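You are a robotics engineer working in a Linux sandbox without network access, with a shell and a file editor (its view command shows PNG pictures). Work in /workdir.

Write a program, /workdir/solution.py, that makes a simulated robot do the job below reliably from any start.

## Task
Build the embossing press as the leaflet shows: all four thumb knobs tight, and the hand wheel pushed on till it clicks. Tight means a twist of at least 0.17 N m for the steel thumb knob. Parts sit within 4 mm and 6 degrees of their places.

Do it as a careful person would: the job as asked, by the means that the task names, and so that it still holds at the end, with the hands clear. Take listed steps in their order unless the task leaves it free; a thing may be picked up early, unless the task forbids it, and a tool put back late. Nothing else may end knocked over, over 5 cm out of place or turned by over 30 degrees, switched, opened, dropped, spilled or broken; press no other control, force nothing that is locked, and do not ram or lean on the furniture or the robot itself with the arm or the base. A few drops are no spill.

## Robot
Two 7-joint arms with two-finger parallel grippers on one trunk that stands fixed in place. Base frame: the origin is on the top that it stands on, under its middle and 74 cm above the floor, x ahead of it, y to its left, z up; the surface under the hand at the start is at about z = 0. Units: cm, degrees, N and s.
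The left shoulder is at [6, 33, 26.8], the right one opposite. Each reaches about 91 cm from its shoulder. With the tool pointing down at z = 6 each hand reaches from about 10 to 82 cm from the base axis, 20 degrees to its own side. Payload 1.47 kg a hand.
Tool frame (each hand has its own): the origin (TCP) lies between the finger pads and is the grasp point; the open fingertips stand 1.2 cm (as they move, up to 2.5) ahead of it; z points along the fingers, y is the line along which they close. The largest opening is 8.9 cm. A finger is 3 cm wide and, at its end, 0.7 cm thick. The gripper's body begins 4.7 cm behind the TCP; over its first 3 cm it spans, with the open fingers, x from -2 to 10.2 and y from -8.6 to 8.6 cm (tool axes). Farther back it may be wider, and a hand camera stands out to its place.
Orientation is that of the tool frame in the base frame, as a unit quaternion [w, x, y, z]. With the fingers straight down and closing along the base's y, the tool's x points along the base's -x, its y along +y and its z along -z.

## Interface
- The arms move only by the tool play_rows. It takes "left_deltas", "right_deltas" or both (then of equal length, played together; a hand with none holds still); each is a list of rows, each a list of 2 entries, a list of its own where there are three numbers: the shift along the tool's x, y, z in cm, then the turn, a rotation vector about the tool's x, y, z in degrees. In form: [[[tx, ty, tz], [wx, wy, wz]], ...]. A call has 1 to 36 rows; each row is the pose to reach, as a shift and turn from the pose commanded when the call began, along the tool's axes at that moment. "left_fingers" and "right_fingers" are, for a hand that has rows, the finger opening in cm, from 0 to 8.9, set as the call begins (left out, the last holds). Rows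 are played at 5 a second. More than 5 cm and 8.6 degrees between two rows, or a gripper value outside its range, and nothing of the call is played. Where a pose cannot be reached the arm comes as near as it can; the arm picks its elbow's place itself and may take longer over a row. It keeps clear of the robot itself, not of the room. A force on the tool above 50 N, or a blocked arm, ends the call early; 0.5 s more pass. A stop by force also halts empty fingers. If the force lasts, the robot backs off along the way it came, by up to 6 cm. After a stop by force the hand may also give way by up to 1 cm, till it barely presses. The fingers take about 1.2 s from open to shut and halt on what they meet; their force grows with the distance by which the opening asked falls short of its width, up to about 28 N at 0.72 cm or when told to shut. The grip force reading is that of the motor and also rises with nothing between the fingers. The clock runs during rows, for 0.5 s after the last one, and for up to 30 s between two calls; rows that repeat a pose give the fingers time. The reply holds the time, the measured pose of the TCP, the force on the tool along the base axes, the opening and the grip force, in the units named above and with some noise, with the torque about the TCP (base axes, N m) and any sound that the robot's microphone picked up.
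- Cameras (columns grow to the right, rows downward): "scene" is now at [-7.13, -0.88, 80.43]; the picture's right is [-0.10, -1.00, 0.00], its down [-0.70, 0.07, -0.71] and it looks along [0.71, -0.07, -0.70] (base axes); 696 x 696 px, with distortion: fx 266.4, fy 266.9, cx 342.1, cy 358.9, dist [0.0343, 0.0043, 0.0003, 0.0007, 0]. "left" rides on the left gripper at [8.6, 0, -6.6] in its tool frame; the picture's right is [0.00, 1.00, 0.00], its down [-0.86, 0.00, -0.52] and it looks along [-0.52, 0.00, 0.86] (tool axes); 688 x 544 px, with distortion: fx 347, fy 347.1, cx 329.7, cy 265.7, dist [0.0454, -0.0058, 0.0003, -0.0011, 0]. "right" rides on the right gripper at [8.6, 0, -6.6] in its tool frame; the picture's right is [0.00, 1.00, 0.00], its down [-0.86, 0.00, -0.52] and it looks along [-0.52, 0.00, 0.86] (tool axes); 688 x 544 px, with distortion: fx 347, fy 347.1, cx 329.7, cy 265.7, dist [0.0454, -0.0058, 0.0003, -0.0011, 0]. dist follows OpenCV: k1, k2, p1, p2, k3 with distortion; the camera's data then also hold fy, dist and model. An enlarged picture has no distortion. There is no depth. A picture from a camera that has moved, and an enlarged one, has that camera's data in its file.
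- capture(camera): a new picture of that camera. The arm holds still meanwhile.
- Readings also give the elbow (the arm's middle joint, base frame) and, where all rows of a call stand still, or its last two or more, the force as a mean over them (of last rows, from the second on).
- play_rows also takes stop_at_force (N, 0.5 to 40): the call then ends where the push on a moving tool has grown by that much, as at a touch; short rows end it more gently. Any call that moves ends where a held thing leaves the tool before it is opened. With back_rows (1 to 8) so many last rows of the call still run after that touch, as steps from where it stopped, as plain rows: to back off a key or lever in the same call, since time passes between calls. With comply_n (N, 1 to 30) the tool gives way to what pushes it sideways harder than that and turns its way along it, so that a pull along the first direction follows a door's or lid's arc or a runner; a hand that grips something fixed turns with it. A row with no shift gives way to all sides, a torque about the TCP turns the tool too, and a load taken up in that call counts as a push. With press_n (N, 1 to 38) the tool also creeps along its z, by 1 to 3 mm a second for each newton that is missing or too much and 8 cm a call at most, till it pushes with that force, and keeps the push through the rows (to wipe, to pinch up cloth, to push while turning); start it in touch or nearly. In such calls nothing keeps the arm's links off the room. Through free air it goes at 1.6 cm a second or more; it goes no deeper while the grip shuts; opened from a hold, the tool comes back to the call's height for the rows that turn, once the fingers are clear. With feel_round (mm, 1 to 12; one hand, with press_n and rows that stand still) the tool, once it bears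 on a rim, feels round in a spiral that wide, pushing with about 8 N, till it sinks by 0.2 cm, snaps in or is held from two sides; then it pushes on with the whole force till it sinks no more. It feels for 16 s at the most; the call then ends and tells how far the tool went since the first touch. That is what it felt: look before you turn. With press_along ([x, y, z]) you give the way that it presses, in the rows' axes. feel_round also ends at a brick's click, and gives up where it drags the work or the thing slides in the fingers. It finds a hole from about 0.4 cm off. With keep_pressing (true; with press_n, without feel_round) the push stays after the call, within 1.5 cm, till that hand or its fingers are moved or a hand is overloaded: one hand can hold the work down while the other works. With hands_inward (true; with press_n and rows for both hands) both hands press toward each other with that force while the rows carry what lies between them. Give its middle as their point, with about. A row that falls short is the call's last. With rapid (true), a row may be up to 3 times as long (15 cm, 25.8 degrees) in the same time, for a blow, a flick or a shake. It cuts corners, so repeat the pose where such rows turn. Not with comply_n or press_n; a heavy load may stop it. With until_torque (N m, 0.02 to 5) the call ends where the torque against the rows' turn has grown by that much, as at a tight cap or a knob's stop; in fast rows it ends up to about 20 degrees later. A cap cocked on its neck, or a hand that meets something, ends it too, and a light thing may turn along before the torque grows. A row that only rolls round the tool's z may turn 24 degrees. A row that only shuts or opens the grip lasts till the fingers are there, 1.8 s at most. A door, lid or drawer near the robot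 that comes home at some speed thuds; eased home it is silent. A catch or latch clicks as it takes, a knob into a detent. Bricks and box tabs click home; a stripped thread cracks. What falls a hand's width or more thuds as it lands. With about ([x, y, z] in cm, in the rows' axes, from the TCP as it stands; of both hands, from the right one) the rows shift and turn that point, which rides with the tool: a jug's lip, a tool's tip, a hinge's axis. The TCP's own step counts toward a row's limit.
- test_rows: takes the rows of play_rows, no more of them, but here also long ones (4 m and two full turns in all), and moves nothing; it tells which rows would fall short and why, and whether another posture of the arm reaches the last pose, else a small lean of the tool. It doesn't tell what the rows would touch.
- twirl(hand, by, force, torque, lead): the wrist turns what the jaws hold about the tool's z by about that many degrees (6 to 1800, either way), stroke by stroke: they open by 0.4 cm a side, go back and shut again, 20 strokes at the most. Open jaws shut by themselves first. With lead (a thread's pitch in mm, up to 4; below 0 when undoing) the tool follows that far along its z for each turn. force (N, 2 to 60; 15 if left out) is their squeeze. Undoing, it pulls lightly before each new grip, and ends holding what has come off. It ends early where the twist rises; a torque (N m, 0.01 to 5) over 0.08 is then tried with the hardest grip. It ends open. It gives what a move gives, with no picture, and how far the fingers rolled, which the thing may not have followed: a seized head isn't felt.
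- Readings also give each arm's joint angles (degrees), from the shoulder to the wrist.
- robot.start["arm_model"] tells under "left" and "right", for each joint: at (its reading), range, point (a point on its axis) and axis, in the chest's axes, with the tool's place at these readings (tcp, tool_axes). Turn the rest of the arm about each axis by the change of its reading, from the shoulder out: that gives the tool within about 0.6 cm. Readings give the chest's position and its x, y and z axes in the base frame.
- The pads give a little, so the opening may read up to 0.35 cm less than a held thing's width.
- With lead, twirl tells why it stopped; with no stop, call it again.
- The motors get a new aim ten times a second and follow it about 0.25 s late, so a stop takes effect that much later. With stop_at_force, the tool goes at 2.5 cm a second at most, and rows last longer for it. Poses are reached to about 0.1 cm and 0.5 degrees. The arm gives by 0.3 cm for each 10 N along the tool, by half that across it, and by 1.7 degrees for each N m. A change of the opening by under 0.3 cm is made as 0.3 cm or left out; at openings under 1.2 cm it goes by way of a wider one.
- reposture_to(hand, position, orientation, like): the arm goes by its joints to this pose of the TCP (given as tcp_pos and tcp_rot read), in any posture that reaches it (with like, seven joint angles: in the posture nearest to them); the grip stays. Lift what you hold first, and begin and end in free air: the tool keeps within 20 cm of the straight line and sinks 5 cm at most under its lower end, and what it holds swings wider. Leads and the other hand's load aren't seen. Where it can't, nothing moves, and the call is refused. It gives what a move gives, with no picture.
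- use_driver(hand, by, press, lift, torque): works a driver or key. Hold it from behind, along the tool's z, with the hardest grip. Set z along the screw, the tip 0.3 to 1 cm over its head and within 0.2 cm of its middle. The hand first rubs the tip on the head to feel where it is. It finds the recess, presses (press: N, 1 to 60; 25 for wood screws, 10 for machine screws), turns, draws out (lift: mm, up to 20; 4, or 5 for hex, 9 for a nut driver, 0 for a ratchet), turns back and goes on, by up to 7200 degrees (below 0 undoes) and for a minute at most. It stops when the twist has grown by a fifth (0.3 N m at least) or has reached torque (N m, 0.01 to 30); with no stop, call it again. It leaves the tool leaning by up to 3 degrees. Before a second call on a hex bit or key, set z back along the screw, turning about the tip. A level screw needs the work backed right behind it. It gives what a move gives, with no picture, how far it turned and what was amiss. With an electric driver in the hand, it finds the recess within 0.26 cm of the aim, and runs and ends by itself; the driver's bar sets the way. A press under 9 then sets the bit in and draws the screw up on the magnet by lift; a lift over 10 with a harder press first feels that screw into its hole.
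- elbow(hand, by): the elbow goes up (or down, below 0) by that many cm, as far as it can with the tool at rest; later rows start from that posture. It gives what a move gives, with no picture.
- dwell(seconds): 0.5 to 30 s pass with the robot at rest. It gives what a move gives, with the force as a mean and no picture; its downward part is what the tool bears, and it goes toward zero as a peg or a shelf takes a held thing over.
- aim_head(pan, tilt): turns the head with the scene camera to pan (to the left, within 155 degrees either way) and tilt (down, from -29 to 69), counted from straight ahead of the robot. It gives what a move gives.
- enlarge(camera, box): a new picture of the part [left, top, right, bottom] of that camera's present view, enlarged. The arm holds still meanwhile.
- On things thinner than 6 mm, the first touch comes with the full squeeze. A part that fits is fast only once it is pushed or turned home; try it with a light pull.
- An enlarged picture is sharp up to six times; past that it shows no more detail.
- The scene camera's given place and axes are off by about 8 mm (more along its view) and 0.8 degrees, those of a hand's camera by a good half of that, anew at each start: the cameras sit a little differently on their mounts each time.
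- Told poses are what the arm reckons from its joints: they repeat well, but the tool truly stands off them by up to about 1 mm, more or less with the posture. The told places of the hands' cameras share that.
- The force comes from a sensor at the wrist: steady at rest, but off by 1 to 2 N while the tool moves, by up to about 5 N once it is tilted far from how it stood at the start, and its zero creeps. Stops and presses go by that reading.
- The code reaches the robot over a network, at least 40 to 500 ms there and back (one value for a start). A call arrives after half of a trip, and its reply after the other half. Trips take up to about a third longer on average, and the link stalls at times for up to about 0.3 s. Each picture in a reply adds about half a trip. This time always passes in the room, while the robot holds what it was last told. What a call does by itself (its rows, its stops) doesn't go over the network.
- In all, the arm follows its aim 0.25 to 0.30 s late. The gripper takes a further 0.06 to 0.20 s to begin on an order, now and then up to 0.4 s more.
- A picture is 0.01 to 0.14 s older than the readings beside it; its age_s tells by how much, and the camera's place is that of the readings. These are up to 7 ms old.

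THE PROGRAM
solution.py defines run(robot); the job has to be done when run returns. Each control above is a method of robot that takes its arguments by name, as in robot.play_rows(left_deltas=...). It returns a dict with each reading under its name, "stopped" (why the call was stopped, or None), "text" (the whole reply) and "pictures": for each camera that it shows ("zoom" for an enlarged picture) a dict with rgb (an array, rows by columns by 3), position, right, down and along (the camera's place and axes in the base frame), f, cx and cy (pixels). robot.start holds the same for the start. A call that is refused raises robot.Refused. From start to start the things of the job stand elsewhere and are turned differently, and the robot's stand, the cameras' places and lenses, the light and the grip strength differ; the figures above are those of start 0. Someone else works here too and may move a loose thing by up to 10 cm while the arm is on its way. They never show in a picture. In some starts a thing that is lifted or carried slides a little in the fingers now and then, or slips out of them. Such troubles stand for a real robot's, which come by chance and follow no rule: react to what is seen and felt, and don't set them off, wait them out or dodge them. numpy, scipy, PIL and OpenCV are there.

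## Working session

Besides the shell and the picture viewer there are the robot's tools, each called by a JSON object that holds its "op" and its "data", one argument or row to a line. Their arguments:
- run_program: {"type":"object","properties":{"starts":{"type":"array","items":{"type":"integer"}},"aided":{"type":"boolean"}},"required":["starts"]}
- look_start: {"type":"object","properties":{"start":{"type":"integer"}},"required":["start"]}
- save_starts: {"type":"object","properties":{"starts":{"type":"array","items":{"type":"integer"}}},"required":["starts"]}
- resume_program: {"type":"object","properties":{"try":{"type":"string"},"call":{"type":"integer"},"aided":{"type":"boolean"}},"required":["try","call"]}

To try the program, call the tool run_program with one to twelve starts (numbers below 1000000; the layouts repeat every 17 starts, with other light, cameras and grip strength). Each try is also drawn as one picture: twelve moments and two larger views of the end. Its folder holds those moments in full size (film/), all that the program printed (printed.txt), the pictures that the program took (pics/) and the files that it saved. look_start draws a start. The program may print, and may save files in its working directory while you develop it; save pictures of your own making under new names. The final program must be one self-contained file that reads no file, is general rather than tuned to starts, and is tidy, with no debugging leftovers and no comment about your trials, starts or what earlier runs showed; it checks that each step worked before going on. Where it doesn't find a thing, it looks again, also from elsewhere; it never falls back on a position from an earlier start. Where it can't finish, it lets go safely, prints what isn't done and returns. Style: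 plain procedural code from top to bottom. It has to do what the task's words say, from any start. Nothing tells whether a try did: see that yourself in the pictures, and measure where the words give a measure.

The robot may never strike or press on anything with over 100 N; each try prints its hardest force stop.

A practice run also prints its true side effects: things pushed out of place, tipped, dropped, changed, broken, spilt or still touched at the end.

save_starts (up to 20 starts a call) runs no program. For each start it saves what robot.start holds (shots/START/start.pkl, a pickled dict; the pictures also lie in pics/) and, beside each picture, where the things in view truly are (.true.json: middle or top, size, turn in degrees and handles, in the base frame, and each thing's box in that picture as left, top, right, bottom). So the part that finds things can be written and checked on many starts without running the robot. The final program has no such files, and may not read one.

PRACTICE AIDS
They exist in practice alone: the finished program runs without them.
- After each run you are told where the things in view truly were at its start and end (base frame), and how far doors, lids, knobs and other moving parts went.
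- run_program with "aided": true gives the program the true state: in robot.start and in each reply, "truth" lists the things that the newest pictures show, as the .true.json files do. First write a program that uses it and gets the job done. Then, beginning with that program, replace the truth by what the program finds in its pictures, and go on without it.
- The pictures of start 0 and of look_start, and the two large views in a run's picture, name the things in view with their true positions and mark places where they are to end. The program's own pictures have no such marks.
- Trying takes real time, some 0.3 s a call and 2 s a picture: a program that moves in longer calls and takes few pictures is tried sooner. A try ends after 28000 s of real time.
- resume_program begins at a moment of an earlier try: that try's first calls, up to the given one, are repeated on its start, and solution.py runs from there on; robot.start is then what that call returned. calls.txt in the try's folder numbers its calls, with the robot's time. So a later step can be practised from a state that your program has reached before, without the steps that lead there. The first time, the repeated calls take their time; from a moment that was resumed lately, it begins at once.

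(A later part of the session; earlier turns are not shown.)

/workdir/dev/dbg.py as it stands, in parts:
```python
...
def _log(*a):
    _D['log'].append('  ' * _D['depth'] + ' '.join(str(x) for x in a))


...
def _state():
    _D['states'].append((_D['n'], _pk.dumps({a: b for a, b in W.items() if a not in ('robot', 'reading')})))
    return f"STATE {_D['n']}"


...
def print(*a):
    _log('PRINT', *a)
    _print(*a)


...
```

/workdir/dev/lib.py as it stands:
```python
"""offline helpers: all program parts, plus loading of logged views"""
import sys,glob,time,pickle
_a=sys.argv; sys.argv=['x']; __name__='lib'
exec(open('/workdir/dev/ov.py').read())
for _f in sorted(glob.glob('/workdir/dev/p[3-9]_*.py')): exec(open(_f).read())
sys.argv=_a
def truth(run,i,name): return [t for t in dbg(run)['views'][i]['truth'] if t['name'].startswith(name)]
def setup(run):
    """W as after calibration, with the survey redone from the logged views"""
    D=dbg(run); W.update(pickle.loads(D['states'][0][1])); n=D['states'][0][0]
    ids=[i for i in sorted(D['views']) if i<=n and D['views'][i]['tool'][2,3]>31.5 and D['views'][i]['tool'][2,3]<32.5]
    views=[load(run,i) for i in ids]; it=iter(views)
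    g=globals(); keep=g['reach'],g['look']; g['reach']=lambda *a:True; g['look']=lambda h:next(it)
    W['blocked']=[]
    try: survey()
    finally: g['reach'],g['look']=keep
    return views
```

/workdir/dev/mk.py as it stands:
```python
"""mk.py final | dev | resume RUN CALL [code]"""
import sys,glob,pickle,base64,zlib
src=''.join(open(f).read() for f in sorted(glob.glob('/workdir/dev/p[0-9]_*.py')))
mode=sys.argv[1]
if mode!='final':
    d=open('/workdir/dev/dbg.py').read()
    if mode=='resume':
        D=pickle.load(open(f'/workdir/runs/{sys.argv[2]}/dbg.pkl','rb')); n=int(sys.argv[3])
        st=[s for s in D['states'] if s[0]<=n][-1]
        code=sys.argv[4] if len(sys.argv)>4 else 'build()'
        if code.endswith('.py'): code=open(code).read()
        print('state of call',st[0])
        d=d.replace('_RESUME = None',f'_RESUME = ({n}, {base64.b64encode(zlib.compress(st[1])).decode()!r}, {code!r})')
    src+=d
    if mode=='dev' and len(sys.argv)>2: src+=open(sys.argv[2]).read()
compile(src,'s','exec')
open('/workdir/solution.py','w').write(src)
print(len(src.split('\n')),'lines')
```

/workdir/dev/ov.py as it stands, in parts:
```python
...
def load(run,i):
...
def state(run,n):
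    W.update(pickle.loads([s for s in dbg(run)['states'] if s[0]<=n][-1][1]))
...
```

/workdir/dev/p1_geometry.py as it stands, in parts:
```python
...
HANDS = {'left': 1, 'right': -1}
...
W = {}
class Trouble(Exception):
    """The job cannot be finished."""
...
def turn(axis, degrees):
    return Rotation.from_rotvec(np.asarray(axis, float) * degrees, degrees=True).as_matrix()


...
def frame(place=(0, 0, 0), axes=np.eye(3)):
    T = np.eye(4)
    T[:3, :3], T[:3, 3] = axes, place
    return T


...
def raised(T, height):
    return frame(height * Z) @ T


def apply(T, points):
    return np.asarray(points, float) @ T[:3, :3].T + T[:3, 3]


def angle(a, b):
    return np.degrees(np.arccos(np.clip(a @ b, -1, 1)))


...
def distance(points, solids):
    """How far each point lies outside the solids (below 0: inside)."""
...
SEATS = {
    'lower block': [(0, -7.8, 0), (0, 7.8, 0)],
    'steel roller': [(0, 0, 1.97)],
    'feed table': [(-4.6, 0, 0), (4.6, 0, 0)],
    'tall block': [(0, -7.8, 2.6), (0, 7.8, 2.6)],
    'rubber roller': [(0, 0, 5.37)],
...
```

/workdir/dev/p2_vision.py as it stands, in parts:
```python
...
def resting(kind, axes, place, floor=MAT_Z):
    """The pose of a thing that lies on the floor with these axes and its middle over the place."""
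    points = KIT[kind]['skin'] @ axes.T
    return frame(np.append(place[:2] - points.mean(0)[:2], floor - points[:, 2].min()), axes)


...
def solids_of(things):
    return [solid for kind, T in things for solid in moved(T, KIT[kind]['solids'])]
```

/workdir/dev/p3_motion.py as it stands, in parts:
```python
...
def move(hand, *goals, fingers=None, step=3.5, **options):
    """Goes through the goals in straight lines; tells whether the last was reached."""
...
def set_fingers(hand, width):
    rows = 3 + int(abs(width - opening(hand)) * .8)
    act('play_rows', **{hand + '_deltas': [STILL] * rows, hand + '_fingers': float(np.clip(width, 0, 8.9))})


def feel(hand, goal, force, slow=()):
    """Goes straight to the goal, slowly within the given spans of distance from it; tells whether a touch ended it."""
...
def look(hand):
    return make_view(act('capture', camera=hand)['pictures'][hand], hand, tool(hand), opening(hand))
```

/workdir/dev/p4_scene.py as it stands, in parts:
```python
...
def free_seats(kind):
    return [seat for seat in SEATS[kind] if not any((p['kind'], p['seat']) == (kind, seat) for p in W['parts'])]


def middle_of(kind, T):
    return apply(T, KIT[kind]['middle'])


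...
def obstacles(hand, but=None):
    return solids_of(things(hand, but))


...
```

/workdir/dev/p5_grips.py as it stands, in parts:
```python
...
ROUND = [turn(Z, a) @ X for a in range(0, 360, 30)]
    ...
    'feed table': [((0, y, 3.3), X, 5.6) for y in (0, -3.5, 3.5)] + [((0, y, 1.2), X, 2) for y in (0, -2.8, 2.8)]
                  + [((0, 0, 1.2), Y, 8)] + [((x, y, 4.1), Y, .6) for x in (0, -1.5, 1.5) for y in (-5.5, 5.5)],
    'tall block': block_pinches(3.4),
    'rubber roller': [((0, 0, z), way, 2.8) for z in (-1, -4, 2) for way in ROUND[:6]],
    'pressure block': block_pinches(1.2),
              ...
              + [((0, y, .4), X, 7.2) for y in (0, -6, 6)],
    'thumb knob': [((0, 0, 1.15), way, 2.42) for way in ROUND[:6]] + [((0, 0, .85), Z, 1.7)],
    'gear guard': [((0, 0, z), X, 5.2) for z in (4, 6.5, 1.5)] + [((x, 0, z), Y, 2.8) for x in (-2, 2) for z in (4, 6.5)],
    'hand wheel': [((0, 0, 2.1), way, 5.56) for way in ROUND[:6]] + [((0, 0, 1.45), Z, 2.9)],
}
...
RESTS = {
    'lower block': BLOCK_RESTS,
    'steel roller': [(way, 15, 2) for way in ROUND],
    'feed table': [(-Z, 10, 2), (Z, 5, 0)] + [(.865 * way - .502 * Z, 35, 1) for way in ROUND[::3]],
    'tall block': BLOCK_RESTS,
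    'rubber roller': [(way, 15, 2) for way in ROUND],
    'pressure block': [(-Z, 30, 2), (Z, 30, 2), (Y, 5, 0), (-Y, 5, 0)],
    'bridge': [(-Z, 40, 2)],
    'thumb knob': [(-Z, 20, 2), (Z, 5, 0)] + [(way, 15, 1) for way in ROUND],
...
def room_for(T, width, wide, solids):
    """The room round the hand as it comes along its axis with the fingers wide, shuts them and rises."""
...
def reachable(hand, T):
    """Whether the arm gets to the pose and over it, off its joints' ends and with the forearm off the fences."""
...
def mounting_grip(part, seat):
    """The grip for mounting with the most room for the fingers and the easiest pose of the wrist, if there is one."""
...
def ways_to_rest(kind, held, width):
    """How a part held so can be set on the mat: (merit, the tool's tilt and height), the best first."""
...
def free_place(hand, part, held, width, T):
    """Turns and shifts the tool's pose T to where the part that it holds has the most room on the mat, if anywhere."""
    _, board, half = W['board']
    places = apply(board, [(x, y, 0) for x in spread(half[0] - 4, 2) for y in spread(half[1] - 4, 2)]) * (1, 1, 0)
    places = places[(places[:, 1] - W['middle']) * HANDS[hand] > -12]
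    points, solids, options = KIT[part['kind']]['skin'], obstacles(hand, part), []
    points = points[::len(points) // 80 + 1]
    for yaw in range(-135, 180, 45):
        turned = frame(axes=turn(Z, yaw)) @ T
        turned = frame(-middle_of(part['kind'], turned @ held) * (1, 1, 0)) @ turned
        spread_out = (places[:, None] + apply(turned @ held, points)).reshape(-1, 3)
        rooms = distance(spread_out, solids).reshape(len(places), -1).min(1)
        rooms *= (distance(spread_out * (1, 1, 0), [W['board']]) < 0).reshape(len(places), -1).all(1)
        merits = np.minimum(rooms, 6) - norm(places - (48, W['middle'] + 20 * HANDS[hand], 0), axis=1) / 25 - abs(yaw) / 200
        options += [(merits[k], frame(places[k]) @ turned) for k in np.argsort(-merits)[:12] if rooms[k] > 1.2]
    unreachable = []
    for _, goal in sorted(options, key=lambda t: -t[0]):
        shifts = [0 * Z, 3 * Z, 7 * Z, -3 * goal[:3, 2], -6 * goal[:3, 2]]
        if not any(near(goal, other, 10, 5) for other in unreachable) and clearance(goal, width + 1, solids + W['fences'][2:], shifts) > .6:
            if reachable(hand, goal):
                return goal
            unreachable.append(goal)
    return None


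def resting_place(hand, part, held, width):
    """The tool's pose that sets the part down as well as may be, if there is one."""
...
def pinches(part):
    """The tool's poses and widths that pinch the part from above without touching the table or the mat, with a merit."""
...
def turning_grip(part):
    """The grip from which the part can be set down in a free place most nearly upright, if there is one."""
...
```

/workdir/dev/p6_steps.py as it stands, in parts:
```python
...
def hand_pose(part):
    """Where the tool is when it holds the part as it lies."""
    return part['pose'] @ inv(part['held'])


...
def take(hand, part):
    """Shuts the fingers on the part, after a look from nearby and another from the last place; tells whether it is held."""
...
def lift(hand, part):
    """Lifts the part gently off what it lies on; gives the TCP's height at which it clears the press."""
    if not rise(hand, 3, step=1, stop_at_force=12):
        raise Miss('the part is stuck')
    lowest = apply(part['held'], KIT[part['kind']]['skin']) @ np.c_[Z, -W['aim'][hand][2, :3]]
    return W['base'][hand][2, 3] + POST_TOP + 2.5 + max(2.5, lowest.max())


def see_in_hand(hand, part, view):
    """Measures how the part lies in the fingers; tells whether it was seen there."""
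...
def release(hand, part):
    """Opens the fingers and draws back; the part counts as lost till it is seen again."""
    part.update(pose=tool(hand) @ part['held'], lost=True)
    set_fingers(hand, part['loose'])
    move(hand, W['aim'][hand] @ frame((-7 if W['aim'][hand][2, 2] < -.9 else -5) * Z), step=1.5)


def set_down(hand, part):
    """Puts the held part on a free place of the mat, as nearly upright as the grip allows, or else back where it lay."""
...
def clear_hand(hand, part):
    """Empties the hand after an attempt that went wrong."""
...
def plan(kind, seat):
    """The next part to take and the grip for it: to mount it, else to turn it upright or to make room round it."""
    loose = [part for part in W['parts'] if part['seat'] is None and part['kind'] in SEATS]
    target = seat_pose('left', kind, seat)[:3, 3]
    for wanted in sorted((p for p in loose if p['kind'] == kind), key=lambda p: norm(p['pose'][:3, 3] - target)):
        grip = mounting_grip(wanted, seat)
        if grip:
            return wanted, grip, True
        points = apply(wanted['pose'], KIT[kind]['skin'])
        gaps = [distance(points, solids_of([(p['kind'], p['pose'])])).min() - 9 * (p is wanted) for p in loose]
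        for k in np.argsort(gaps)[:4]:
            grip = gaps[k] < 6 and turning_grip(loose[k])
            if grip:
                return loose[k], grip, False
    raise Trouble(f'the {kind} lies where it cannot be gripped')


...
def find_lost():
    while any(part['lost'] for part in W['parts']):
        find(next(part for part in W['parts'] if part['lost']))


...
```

```bash
cd /workdir/dev; python3 - <<'E'
s=open('p5_grips.py').read()
s=s.replace("""[((0, 0, 1.15), way, 2.42) for way in ROUND[:6]] + [((0, 0, .85), Z, 1.7)]""","""[((0, 0, z), way, 2.42) for z in (1.15, .85, 1.45) for way in ROUND[:6]] + [((0, 0, .85), Z, 1.7)]""")
s=s.replace("""[((0, 0, 2.1), way, 5.56) for way in ROUND[:6]] + [((0, 0, 1.45), Z, 2.9)]""","""[((0, 0, z), way, 5.56) for z in (2.1, 1.6, 2.6) for way in ROUND[:6]] + [((0, 0, 1.45), Z, 2.9)]""")
s=s.replace("""        merits = np.minimum(rooms, 6) - norm(places - (48, W['middle'] + 20 * HANDS[hand], 0), axis=1) / 25 - abs(yaw) / 200
""","""        merits = np.minimum(rooms, 6) - norm(places - (48, W['middle'] + 20 * HANDS[hand], 0), axis=1) / 25
        merits += 3 * abs((turned @ held)[1, 2]) - abs(yaw) / 200
""")
s=s.replace('''to where the part that it holds has the most room on the mat, if anywhere."""''','''to where the part that it holds has the most room on the mat, if anywhere.

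    A part that is not upright should show its top to the left or right: from there the arm can lean in for it.
    """''')
open('p5_grips.py','w').write(s)
E
cat > g3.py <<'E'
exec(open('/workdir/dev/lib.py').read())
def settle_rest(kind,T):
    d=-T[2,:3]; down=min(RESTS[kind],key=lambda r:angle(r[0]/norm(r[0]),d))[0]; down=down/norm(down)
    w=T[:3,:3]@down; ax=np.cross(w,-Z)+1e-9
    return resting(kind,turn(ax/norm(ax),angle(w,-Z))@T[:3,:3],middle_of(kind,T))
def chain(kind,seat):
    out=[]
    for _ in range(6):
        try: part,grip,mount=plan(kind,seat)
        except Trouble as e: return out+['STUCK']
        T=part['pose']@inv(grip['held'])
        s=f"{'' if part['kind']==kind else part['kind']} {grip['hand'][0]} w{grip['width']} t{angle(T[:3,2],-Z):.0f}"
        if mount: return out+[s+' MOUNT']
        goal=resting_place(grip['hand'],part,grip['held'],grip['width'])
        if goal is None: return out+[s+' NOPLACE']
        part['pose']=settle_rest(part['kind'],goal@grip['held'])
        out.append(s+f">t{angle(goal[:3,2],-Z):.0f} pt{angle(part['pose'][:3,2],Z):.0f}")
    return out+['LOOP']
if __name__=='lib' and len(sys.argv)>1:
  for f in sys.argv[1:]:
    for start,call,seat,w in pickle.load(open(f'/workdir/v/cases{f}.pkl','rb')):
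        W.clear(); W.update(pickle.loads(w) if isinstance(w,bytes) else w); W['blocked']=[]; part=W['parts'][-1]; t=time.process_time()
        for p in W['parts'][:-1]:
            if p['kind']==part['kind'] and p['seat'] is None: p['kind2']=1
        W['parts']=[p for p in W['parts'] if not p.get('kind2')]
        head=f"{start} {call} {part['kind']} {middle_of(part['kind'],part['pose']).round(0)-(0,round(W['middle']),0)} down{(-part['pose'][2,:3]).round(1)}"
        print(head,' |'.join(chain(part['kind'],seat)),f'{time.process_time()-t:.0f}s',flush=True)
E
(timeout 550 python3 g3.py 34 35 36 > /tmp/g3a.txt 2>&1 &  timeout 550 python3 g3.py 38 43 46 > /tmp/g3b.txt 2>&1; wait); cat /tmp/g3a.txt /tmp/g3b.txt | sed -E 's/\[ +/[/g; s/ +/ /g' | cut -c1-200 | head -80
```

```text
34 51 lower block [42. -7. 4.] down[0. -0. -1.] STUCK 0s
34 74 lower block [42. 15. 3.] down[-0.1 1. -0. ] l w7.2 t8>t1 pt90 | l w7.2 t20>t50 pt0 | l w2.2 t0 MOUNT 4s
34 97 steel roller [42. -1. 4.] down[0.3 1. 0. ] STUCK 0s
34 120 feed table [50. 6. 4.] down[-0.6 -0. -0.8] l w0.6 t40>t1 pt0 | l w5.6 t0 MOUNT 7s
34 143 feed table [55. -2. 4.] down[0.9 -0. -0.5] r w0.6 t50>t10 pt0 | r w5.6 t0 MOUNT 7s
34 165 tall block [49. -18. 4.] down[-0.4 0. -0.9] r w2.2 t21 MOUNT 0s
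34 188 tall block [52. 22. 3.] down[-0. -0. -1.] l w2.2 t0 MOUNT 0s
34 211 rubber roller [40. -16. 5.] down[0. 1. -0.3] r w2.8 t18 MOUNT 0s
34 233 pressure block [42. -7. 9.] down[0.1 -0.1 -1. ] r w7.2 t10 MOUNT 0s
34 256 pressure block [47. 15. 4.] down[0.4 -0.1 -0.9] l w2.2 t21>t6 pt0 | l w7.2 t0 MOUNT 2s
34 278 bridge [39. 14. 9.] down[0. -0.7 -0.7] l w2.0 t47 MOUNT 0s
34 415 gear guard [41. -20. 7.] down[0.3 -0.9 -0.4] l w5.2 t26>t43 pt0 | l w5.2 t0 MOUNT 2s
34 437 hand wheel [47. 20. 5.] down[-0.3 -0.6 -0.8] l w5.56 t11>t30 pt0 | l w5.56 t0 MOUNT 7s
35 159 tall block [53. -26. 3.] down[0. 1. 0.] r w7.2 t40>t30 pt0 | r w2.2 t0 MOUNT 2s
35 182 tall block [42. 8. 7.] down[0. -0. -1.] STUCK 0s
35 205 rubber roller [41. -6. 8.] down[-0. -1. 0.] r w2.8 t0>t2 pt90 | r w2.8 t0 MOUNT 6s
35 227 pressure block [46. -27. 3.] down[-0.3 0.1 -0.9] r w2.2 t6>t3 pt0 | r w7.2 t0 MOUNT 2s
35 250 pressure block [42. 12. 2.] down[-0. -0. -1.] l w7.2 t20>t20 pt0 | l w7.2 t0 MOUNT 2s
35 272 bridge [41. 6. 13.] down[0. 0.3 -0.9] l w2.0 t20 MOUNT 0s
35 397 gear guard [52. -31. 6.] down[-0. -0. -1.] r w5.2 t0 MOUNT 0s
35 419 hand wheel [55. 41. 2.] down[-0.1 -0.3 0.9] l w5.56 t11>t60 pt90 | l w5.56 t30>t60 pt0 | l w5.56 t0 MOUNT 8s
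36 50 lower block [42. -7. 4.] down[0. -0. -1.] STUCK 0s
36 73 lower block [40. 14. 3.] down[-0.2 1. 0. ] l w2.6 t1>t2 pt90 | l w7.2 t20>t50 pt0 | l w2.2 t0>t0 pt0 | l w2.2 t0 MOUNT 6s
36 96 steel roller [42. -3. 6.] down[-0. 1. 0.2] r w2.8 t14 MOUNT 1s
36 119 feed table [38. 0. 5.] down[-0.8 0. -0.6] steel roller r w2.8 t30>t6 pt90 |STUCK 53s
36 140 feed table [53. -1. 4.] down[1. -0. -0.3] r w8 t0>t14 pt60 | r w0.6 t60>t0 pt0 | r w5.6 t0 MOUNT 16s
36 177 tall block [41. 12. 4.] down[-0. -0.7 -0.8] l w7.2 t20>t21 pt0 | l w2.2 t0 MOUNT 2s
36 199 rubber roller [41. -21. 4.] down[0. -1. -0.] r w2.8 t0>t3 pt90 | r w2.8 t0 MOUNT 4s
36 221 pressure block [47. -18. 2.] down[-0. -0. -1.] r w2.2 t0>t0 pt0 | r w7.2 t0 MOUNT 2s
36 244 pressure block [49. 21. 3.] down[-0.3 0. -1. ] l w2.2 t1>t1 pt0 | l w7.2 t0 MOUNT 2s
36 266 bridge [41. 3. 11.] down[-0. -0.3 -1. ] l w2.0 t17 MOUNT 0s
36 351 gear guard [52. -34. 3.] down[0. -1. -0.] r w5.2 t30>t60 pt0 | r w5.2 t0 MOUNT 2s
36 373 hand wheel [52. 31. 3.] down[-0. -0. -1.] l w5.56 t0 MOUNT 0s
38 122 feed table [37. 0. 6.] down[0. 0. -1.] STUCK 0s
38 145 feed table [53. -3. 4.] down[-0.9 -0. -0.5] STUCK 12s
38 167 tall block [43. -18. 3.] down[0. -0. 1.] r w2.2 t0>t0 pt180 | r w7.2 t10>t60 pt90 | r w7.2 t10>t60 pt0 | r w2.2 t0 MOUNT 6s
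38 189 tall block [44. 14. 3.] down[0. 1. -0.] l w3.4 t1>t0 pt90 | l w7.2 t10>t60 pt0 | l w2.2 t0 MOUNT 4s
38 233 pressure block [49. -21. 2.] down[-0. -0. -1.] r w2.2 t0>t0 pt0 | r w7.2 t0 MOUNT 2s
38 256 pressure block [53. 17. 2.] down[-0. -0. -1.] l w7.2 t0 MOUNT 0s
38 278 bridge [39. 13. 8.] down[0. 0.7 -0.7] l w2.0 t46 MOUNT 0s
38 363 gear guard [57. -28. 4.] down[1. 0. 0.] r w2.8 t30>t60 pt0 | r w5.2 t0 MOUNT 2s
43 347 thumb knob [45. 5. 12.] down[-0. -0. -1.] l w2.42 t0 MOUNT 0s
43 369 thumb knob [43. 23. 2.] down[0. 0. -1.] l w2.42 t1>t1 pt0 | l w2.42 t0 MOUNT 3s
43 393 thumb knob [42. 17. 2.] down[0. 0. 1.] l w2.42 t0>t1 pt180 | l w2.42 t60>t15 pt90 | l w2.42 t10>t60 pt0 | l w2.42 t0 MOUNT 8s
43 416 gear guard [58. -28. 4.] down[1. -0. -0.] r w2.8 t30>t60 pt0 | r w5.2 t0 MOUNT 2s
43 438 hand wheel [48. 14. 3.] down[-0. 0. 1.] l w5.56 t20>t66 pt90 | l w5.56 t30>t60 pt0 | l w5.56 t0 MOUNT 8s
46 53 lower block [55. -19. 3.] down[-0. -0. -1.] r w2.2 t0 MOUNT 0s
46 76 lower block [49. 12. 3.] down[0. 1. 0.] l w2.6 t0>t0 pt90 | l w7.2 t20>t50 pt0 | l w2.2 t0>t0 pt0 | l w2.2 t0 MOUNT 6s
46 122 feed table [53. 4. 4.] down[-0.9 0. -0.5] lower block l w7.2 t10>t10 pt90 |lower block l w7.2 t20>t50 pt0 |lower block r w2.2 t0>t0 pt0 |lower block r w7.2 t0>t0 pt0 |lower block r w2.2 t0>t0 p
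46 146 feed table [54. -4. 5.] down[-0.6 0.3 -0.7] r w5.6 t44 MOUNT 0s
46 167 tall block [39. -16. 3.] down[0. -1. 0.] l w7.2 t10>t61 pt0 | l w2.2 t0 MOUNT 3s
46 189 tall block [49. 18. 3.] down[-0. -0. -1.] l w2.2 t0 MOUNT 0s
46 212 rubber roller [41. -13. 5.] down[0. -1. 0.1] r w2.8 t6 MOUNT 0s
46 234 pressure block [51. -24. 2.] down[-0. -0. -1.] r w7.2 t0 MOUNT 0s
46 257 pressure block [48. 23. 2.] down[-0. -0. -1.] l w7.2 t0 MOUNT 0s
46 279 bridge [39. 12. 9.] down[-0. 0.8 -0.6] l w2.0 t50 MOUNT 0s
46 442 gear guard [54. -26. 4.] down[-0.3 -0.9 -0. ] r w5.2 t36>t60 pt0 | r w5.2 t0 MOUNT 2s
46 464 hand wheel [52. 29. 3.] down[-0. -0. -1.] l w5.56 t0 MOUNT 0s
```

```bash
cd /workdir/dev; cat > g4.py <<'E'
import sys; A=sys.argv[1:]; sys.argv=sys.argv[:1]
exec(open('/workdir/dev/g3.py').read())
import collections
f,c=A[0],int(A[1])
for start,call,seat,w in pickle.load(open(f'/workdir/v/cases{f}.pkl','rb')):
    if call!=c: continue
    W.clear(); W.update(pickle.loads(w) if isinstance(w,bytes) else w); W['blocked']=[]; part=W['parts'][-1]; kind=part['kind']
    W['parts']=[p for p in W['parts'] if p is part or p['kind']!=kind or p['seat'] is not None]
    print(part['pose'].round(2),W['middle'],[(p['kind'],p['pose'][:3,3].round()) for p in W['parts'] if p['seat'] is None and norm(p['pose'][:3,3]-part['pose'][:3,3])<15])
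    solids=obstacles('left')+W['fences']; own=solids_of([(kind,part['pose'])]); C=collections.Counter(); seen={}
    for merit,T,width in pinches(part):
        wide=min(width+1.4,8.9)
        if room_for(T,width,wide,own+W['fences'])<=.2: continue
        key=(width,tuple(T[:3,2].round(1)),tuple(T[:3,0].round(1)))
        if key not in seen: seen[key]=[reachable(h,T) for h in HANDS]
        C[key,bool(room_for(T,width,wide,solids)>.2),tuple(seen[key]),bool(ways_to_rest(kind,inv(T)@part['pose'],width))]+=1
    for k,v in C.items(): print(str(k).replace('np.float64','').replace('np.',''),v)
print(W['arms']['left']['range'])
E
python3 g4.py 38 145 | cut -c1-200 | head -40;  python3 g4.py 46 122 | cut -c1-200 | head -40
```

```text
[[-0.5   0.13  0.86 50.59]
 [-0.06 -0.99  0.11 -9.86]
 [ 0.86  0.    0.5   2.38]
 [ 0.    0.    0.    1.  ]] -7.005945758591886 [('feed table', array([ 51., -10.,   2.]))]
((8, ((0.2), (0.0), (-1.0)), ((1.0), (0.1), (0.2))), False, (True, True), True) 2
((8, ((0.3), (0.0), (-0.9)), ((0.9), (0.1), (0.3))), False, (True, False), True) 3
((8, ((0.5), (0.1), (-0.9)), ((0.9), (0.1), (0.5))), False, (True, False), True) 2
((8, ((0.6), (0.1), (-0.8)), ((0.8), (0.1), (0.6))), False, (True, False), True) 1
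((8, ((0.6), (0.1), (-0.8)), ((-0.8), (-0.1), (-0.6))), False, (True, False), True) 1
((8, ((0.5), (0.1), (-0.9)), ((-0.9), (-0.1), (-0.5))), False, (True, False), True) 2
((8, ((0.3), (0.0), (-0.9)), ((-0.9), (-0.1), (-0.3))), False, (True, False), True) 3
((8, ((0.2), (0.0), (-1.0)), ((-1.0), (-0.1), (-0.2))), False, (True, False), True) 2
((0.6, ((-0.9), (-0.1), (-0.5)), ((0.5), (0.1), (-0.9))), True, (False, False), True) 8
((0.6, ((-0.8), (-0.1), (-0.6)), ((0.6), (0.1), (-0.8))), True, (False, False), True) 4
((0.6, ((-0.8), (-0.1), (-0.6)), ((-0.6), (-0.1), (0.8))), True, (False, False), True) 4
((0.6, ((-0.9), (-0.1), (-0.5)), ((-0.5), (-0.1), (0.9))), True, (False, False), True) 24
[[-175.0, 175.0], [-116.0, 118.0], [-175.0, 175.0], [-3.0, 181.0], [-175.0, 175.0], [-95.0, 178.0], [-175.0, 175.0]]
[[-0.49 -0.24  0.84 50.75]
 [ 0.12 -0.97 -0.21 18.03]
 [ 0.87 -0.01  0.5   2.41]
 [ 0.    0.    0.    1.  ]] 13.15415371336566 [('thumb knob', array([45., 29.,  2.])), ('lower block', array([49., 26.,  3.])), ('feed table', array([51., 18.,  2.]))]
((8, ((0.2), (-0.0), (-1.0)), ((1.0), (-0.2), (0.2))), False, (True, True), True) 2
((8, ((0.3), (-0.1), (-0.9)), ((0.9), (-0.2), (0.3))), False, (False, True), True) 3
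((8, ((0.5), (-0.1), (-0.9)), ((0.8), (-0.2), (0.5))), False, (False, True), True) 2
((8, ((0.6), (-0.2), (-0.8)), ((0.7), (-0.2), (0.6))), False, (False, True), True) 1
((8, ((0.6), (-0.2), (-0.8)), ((-0.7), (0.2), (-0.6))), False, (False, True), True) 1
((8, ((0.5), (-0.1), (-0.9)), ((-0.8), (0.2), (-0.5))), False, (False, True), True) 2
((8, ((0.3), (-0.1), (-0.9)), ((-0.9), (0.2), (-0.3))), False, (False, True), True) 3
((8, ((0.2), (-0.0), (-1.0)), ((-1.0), (0.2), (-0.2))), False, (False, True), True) 2
((0.6, ((-0.8), (0.2), (-0.5)), ((0.5), (-0.1), (-0.9))), True, (False, False), True) 9
((0.6, ((-0.7), (0.2), (-0.6)), ((0.6), (-0.2), (-0.8))), True, (False, False), True) 4
((0.6, ((-0.7), (0.2), (-0.6)), ((-0.6), (0.2), (0.8))), True, (False, False), True) 4
((0.6, ((-0.8), (0.2), (-0.5)), ((-0.5), (0.1), (0.9))), True, (False, False), True) 24
[[-175.0, 175.0], [-116.0, 118.0], [-175.0, 175.0], [-3.0, 181.0], [-175.0, 175.0], [-95.0, 178.0], [-175.0, 175.0]]
```

```bash
cd /workdir/dev; python3 - <<'E'
s=open('p5_grips.py').read()
s=s.replace("""                  + [((0, 0, 1.2), Y, 8)] + [((x, y, 4.1), Y, .6) for x in (0, -1.5, 1.5) for y in (-5.5, 5.5)],
""","""                  + [((0, 0, 1.2), Y, 8)] + [((x, y, 4.1), Y, .6) for x in (0, -1.5, 1.5) for y in (-5.5, 5.5)]
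                  + [((x, y, 3.3), Z, .4) for x in (-2.3, 2.3) for y in (0, -2.5, 2.5)],
""")
s=s.replace("""    'bridge': [(-Z, 40, 2)],""","""    'bridge': [(-Z, 40, 2)] + [(.707 * (way + Z), 18, 1) for way in (X, -X)],""")
open('p5_grips.py','w').write(s)
s=open('p6_steps.py').read()
old=s[s.index("        gaps = [distance(points"):s.index("    raise Trouble(f'the {kind} lies where")]
new='''        gaps = [distance(points, solids_of([(p['kind'], p['pose'])])).min() - 9 * (p is wanted) for p in loose]
        for part in [loose[k] for k in np.argsort(gaps)[:4] if gaps[k] < 6]:
            grip = (part is wanted or part.get('moved for') is not wanted) and turning_grip(part)
            if grip:
                part['moved for'] = wanted
                return part, grip, False
'''
s=s.replace(old,new)
open('p6_steps.py','w').write(s)
E
cat > x_drop.py <<'E'


# ================================================================ recovery practice (development only)
_KINDS = [['feed table', 'thumb knob', 'lower block', 'gear guard', 'steel roller', 'thumb knob'],
          ['thumb knob', 'tall block', 'feed table', 'hand wheel', 'bridge', 'pressure block'],
          ['tall block', 'feed table', 'thumb knob', 'rubber roller', 'lower block', 'hand wheel']]


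def build():
    rng = np.random.default_rng(int(abs(W['base']['left'][0, 3]) * 1e6))
    used = []
    for kind in _KINDS[rng.integers(3)]:
        try:
            find_lost()
            cands = [p for p in W['parts'] if p['kind'] == kind and not any(p is u for u in used)]
            part = cands[rng.integers(len(cands))]
            used.append(part)
            grip = mounting_grip(part, SEATS[kind][0])
            if not grip:
                print('TEST no grip', kind)
                continue
            part.update(grip)
            hand = part['hand']
            if not take(hand, part):
                part['lost'] = True
                print('TEST not taken', kind)
                continue
            try:
                lift(hand, part)
                a = rng.uniform(0, 6.28)
                tilt = rng.choice([10, 30, 50]) * (.4 if 'roller' in kind else 1)
                here = W['aim'][hand]
                toward = (W['base'][hand][:3, 3] - here[:3, 3]) * (1, 1, 0)
                goal = frame(here[:3, 3] + rng.uniform(0, 3) * toward / norm(toward) + 9 * Z, turn((np.cos(a), np.sin(a), 0), tilt) @ here[:3, :3])
                move(hand, raised(here, 6), goal)
                set_fingers(hand, 8.9)
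            except Miss as miss:
                print('TEST natural', miss)
            clear_hand(hand, part)
            steps = []
            for _ in range(7):
                find_lost()
                steps.append(f"({middle_of(kind, part['pose']).round()} tilt {angle(part['pose'][:3, 2], Z):.0f})")
                seat = tuple(apply(inv(W['base']['left']), part['pose'][:3, 3]))
                _log('> attempt', kind, _state())
                p, grip, mount = plan(kind, seat)
                if mount and p is not part:
                    raise Trouble('stuck')
                p.update(grip)
                steps.append(f"{p['kind'] * (p is not part)} w{grip['width']} t{angle(hand_pose(p)[:3, 2], -Z):.0f}")
                try:
                    if not take(p['hand'], p):
                        p['lost'] = True
                        steps.append('NOT TAKEN')
                    elif mount:
                        lift(p['hand'], p)
                        seen = see_in_hand(p['hand'], p, look(p['hand']))
                        feel(p['hand'], raised(W['aim'][p['hand']], -3.5), 4)
                        release(p['hand'], p)
                        p['lost'] = False
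                        steps.append(f'OK seen {seen}')
                        break
                    else:
                        set_down(p['hand'], p)
                except Miss as miss:
                    steps.append(f'MISS {miss}')
                    clear_hand(p['hand'], p)
            print('TEST', kind, *steps)
        except Trouble as trouble:
            print('TEST', kind, *steps, 'TROUBLE', trouble)
            W['parts'] = [p for p in W['parts'] if not p['lost']]
E
python3 - <<'E'
import sys; sys.argv=['x']
exec(open('/workdir/dev/g3.py').read())
for f,c in ((38,145),(46,122),(36,119),(36,140),(34,120),(34,143)):
    for start,call,seat,w in pickle.load(open(f'/workdir/v/cases{f}.pkl','rb')):
        if call!=c: continue
        W.clear(); W.update(pickle.loads(w) if isinstance(w,bytes) else w); W['blocked']=[]; part=W['parts'][-1]; kind=part['kind']; t=time.process_time()
        W['parts']=[p for p in W['parts'] if p is part or p['kind']!=kind or p['seat'] is not None]
        print(f,c,chain(kind,seat),round(time.process_time()-t))
for run,n,kind in (('017_start26',129,'feed table'),('017_start46',344,'thumb knob')):
    state(run,n); seat=free_seats(kind)[0]; print(run,chain(kind,seat))
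E
python3 mk.py dev x_drop.py
```

```text
38 145 [' l w0.4 t30>t30 pt60', ' l w0.6 t60>t0 pt0', ' l w5.6 t0 MOUNT'] 17
46 122 [' r w0.4 t30>t30 pt60', ' r w0.6 t60>t0 pt0', ' r w5.6 t0 MOUNT'] 18
36 119 [' r w0.4 t38>t30 pt60', ' r w0.6 t60>t0 pt0', ' r w5.6 t0 MOUNT'] 28
36 140 [' r w8 t0>t14 pt60', ' r w0.6 t60>t0 pt0', ' r w5.6 t0 MOUNT'] 15
34 120 [' l w0.6 t40>t1 pt0', ' l w5.6 t0 MOUNT'] 8
34 143 [' r w0.6 t50>t10 pt0', ' r w5.6 t0 MOUNT'] 8
017_start26 [' l w8 t10>t10 pt60', ' r w5.6 t0 MOUNT']
017_start46 [' l w2.42 t60>t15 pt90', ' l w2.42 t10>t60 pt0', ' l w2.42 t0 MOUNT']
1874 lines
```

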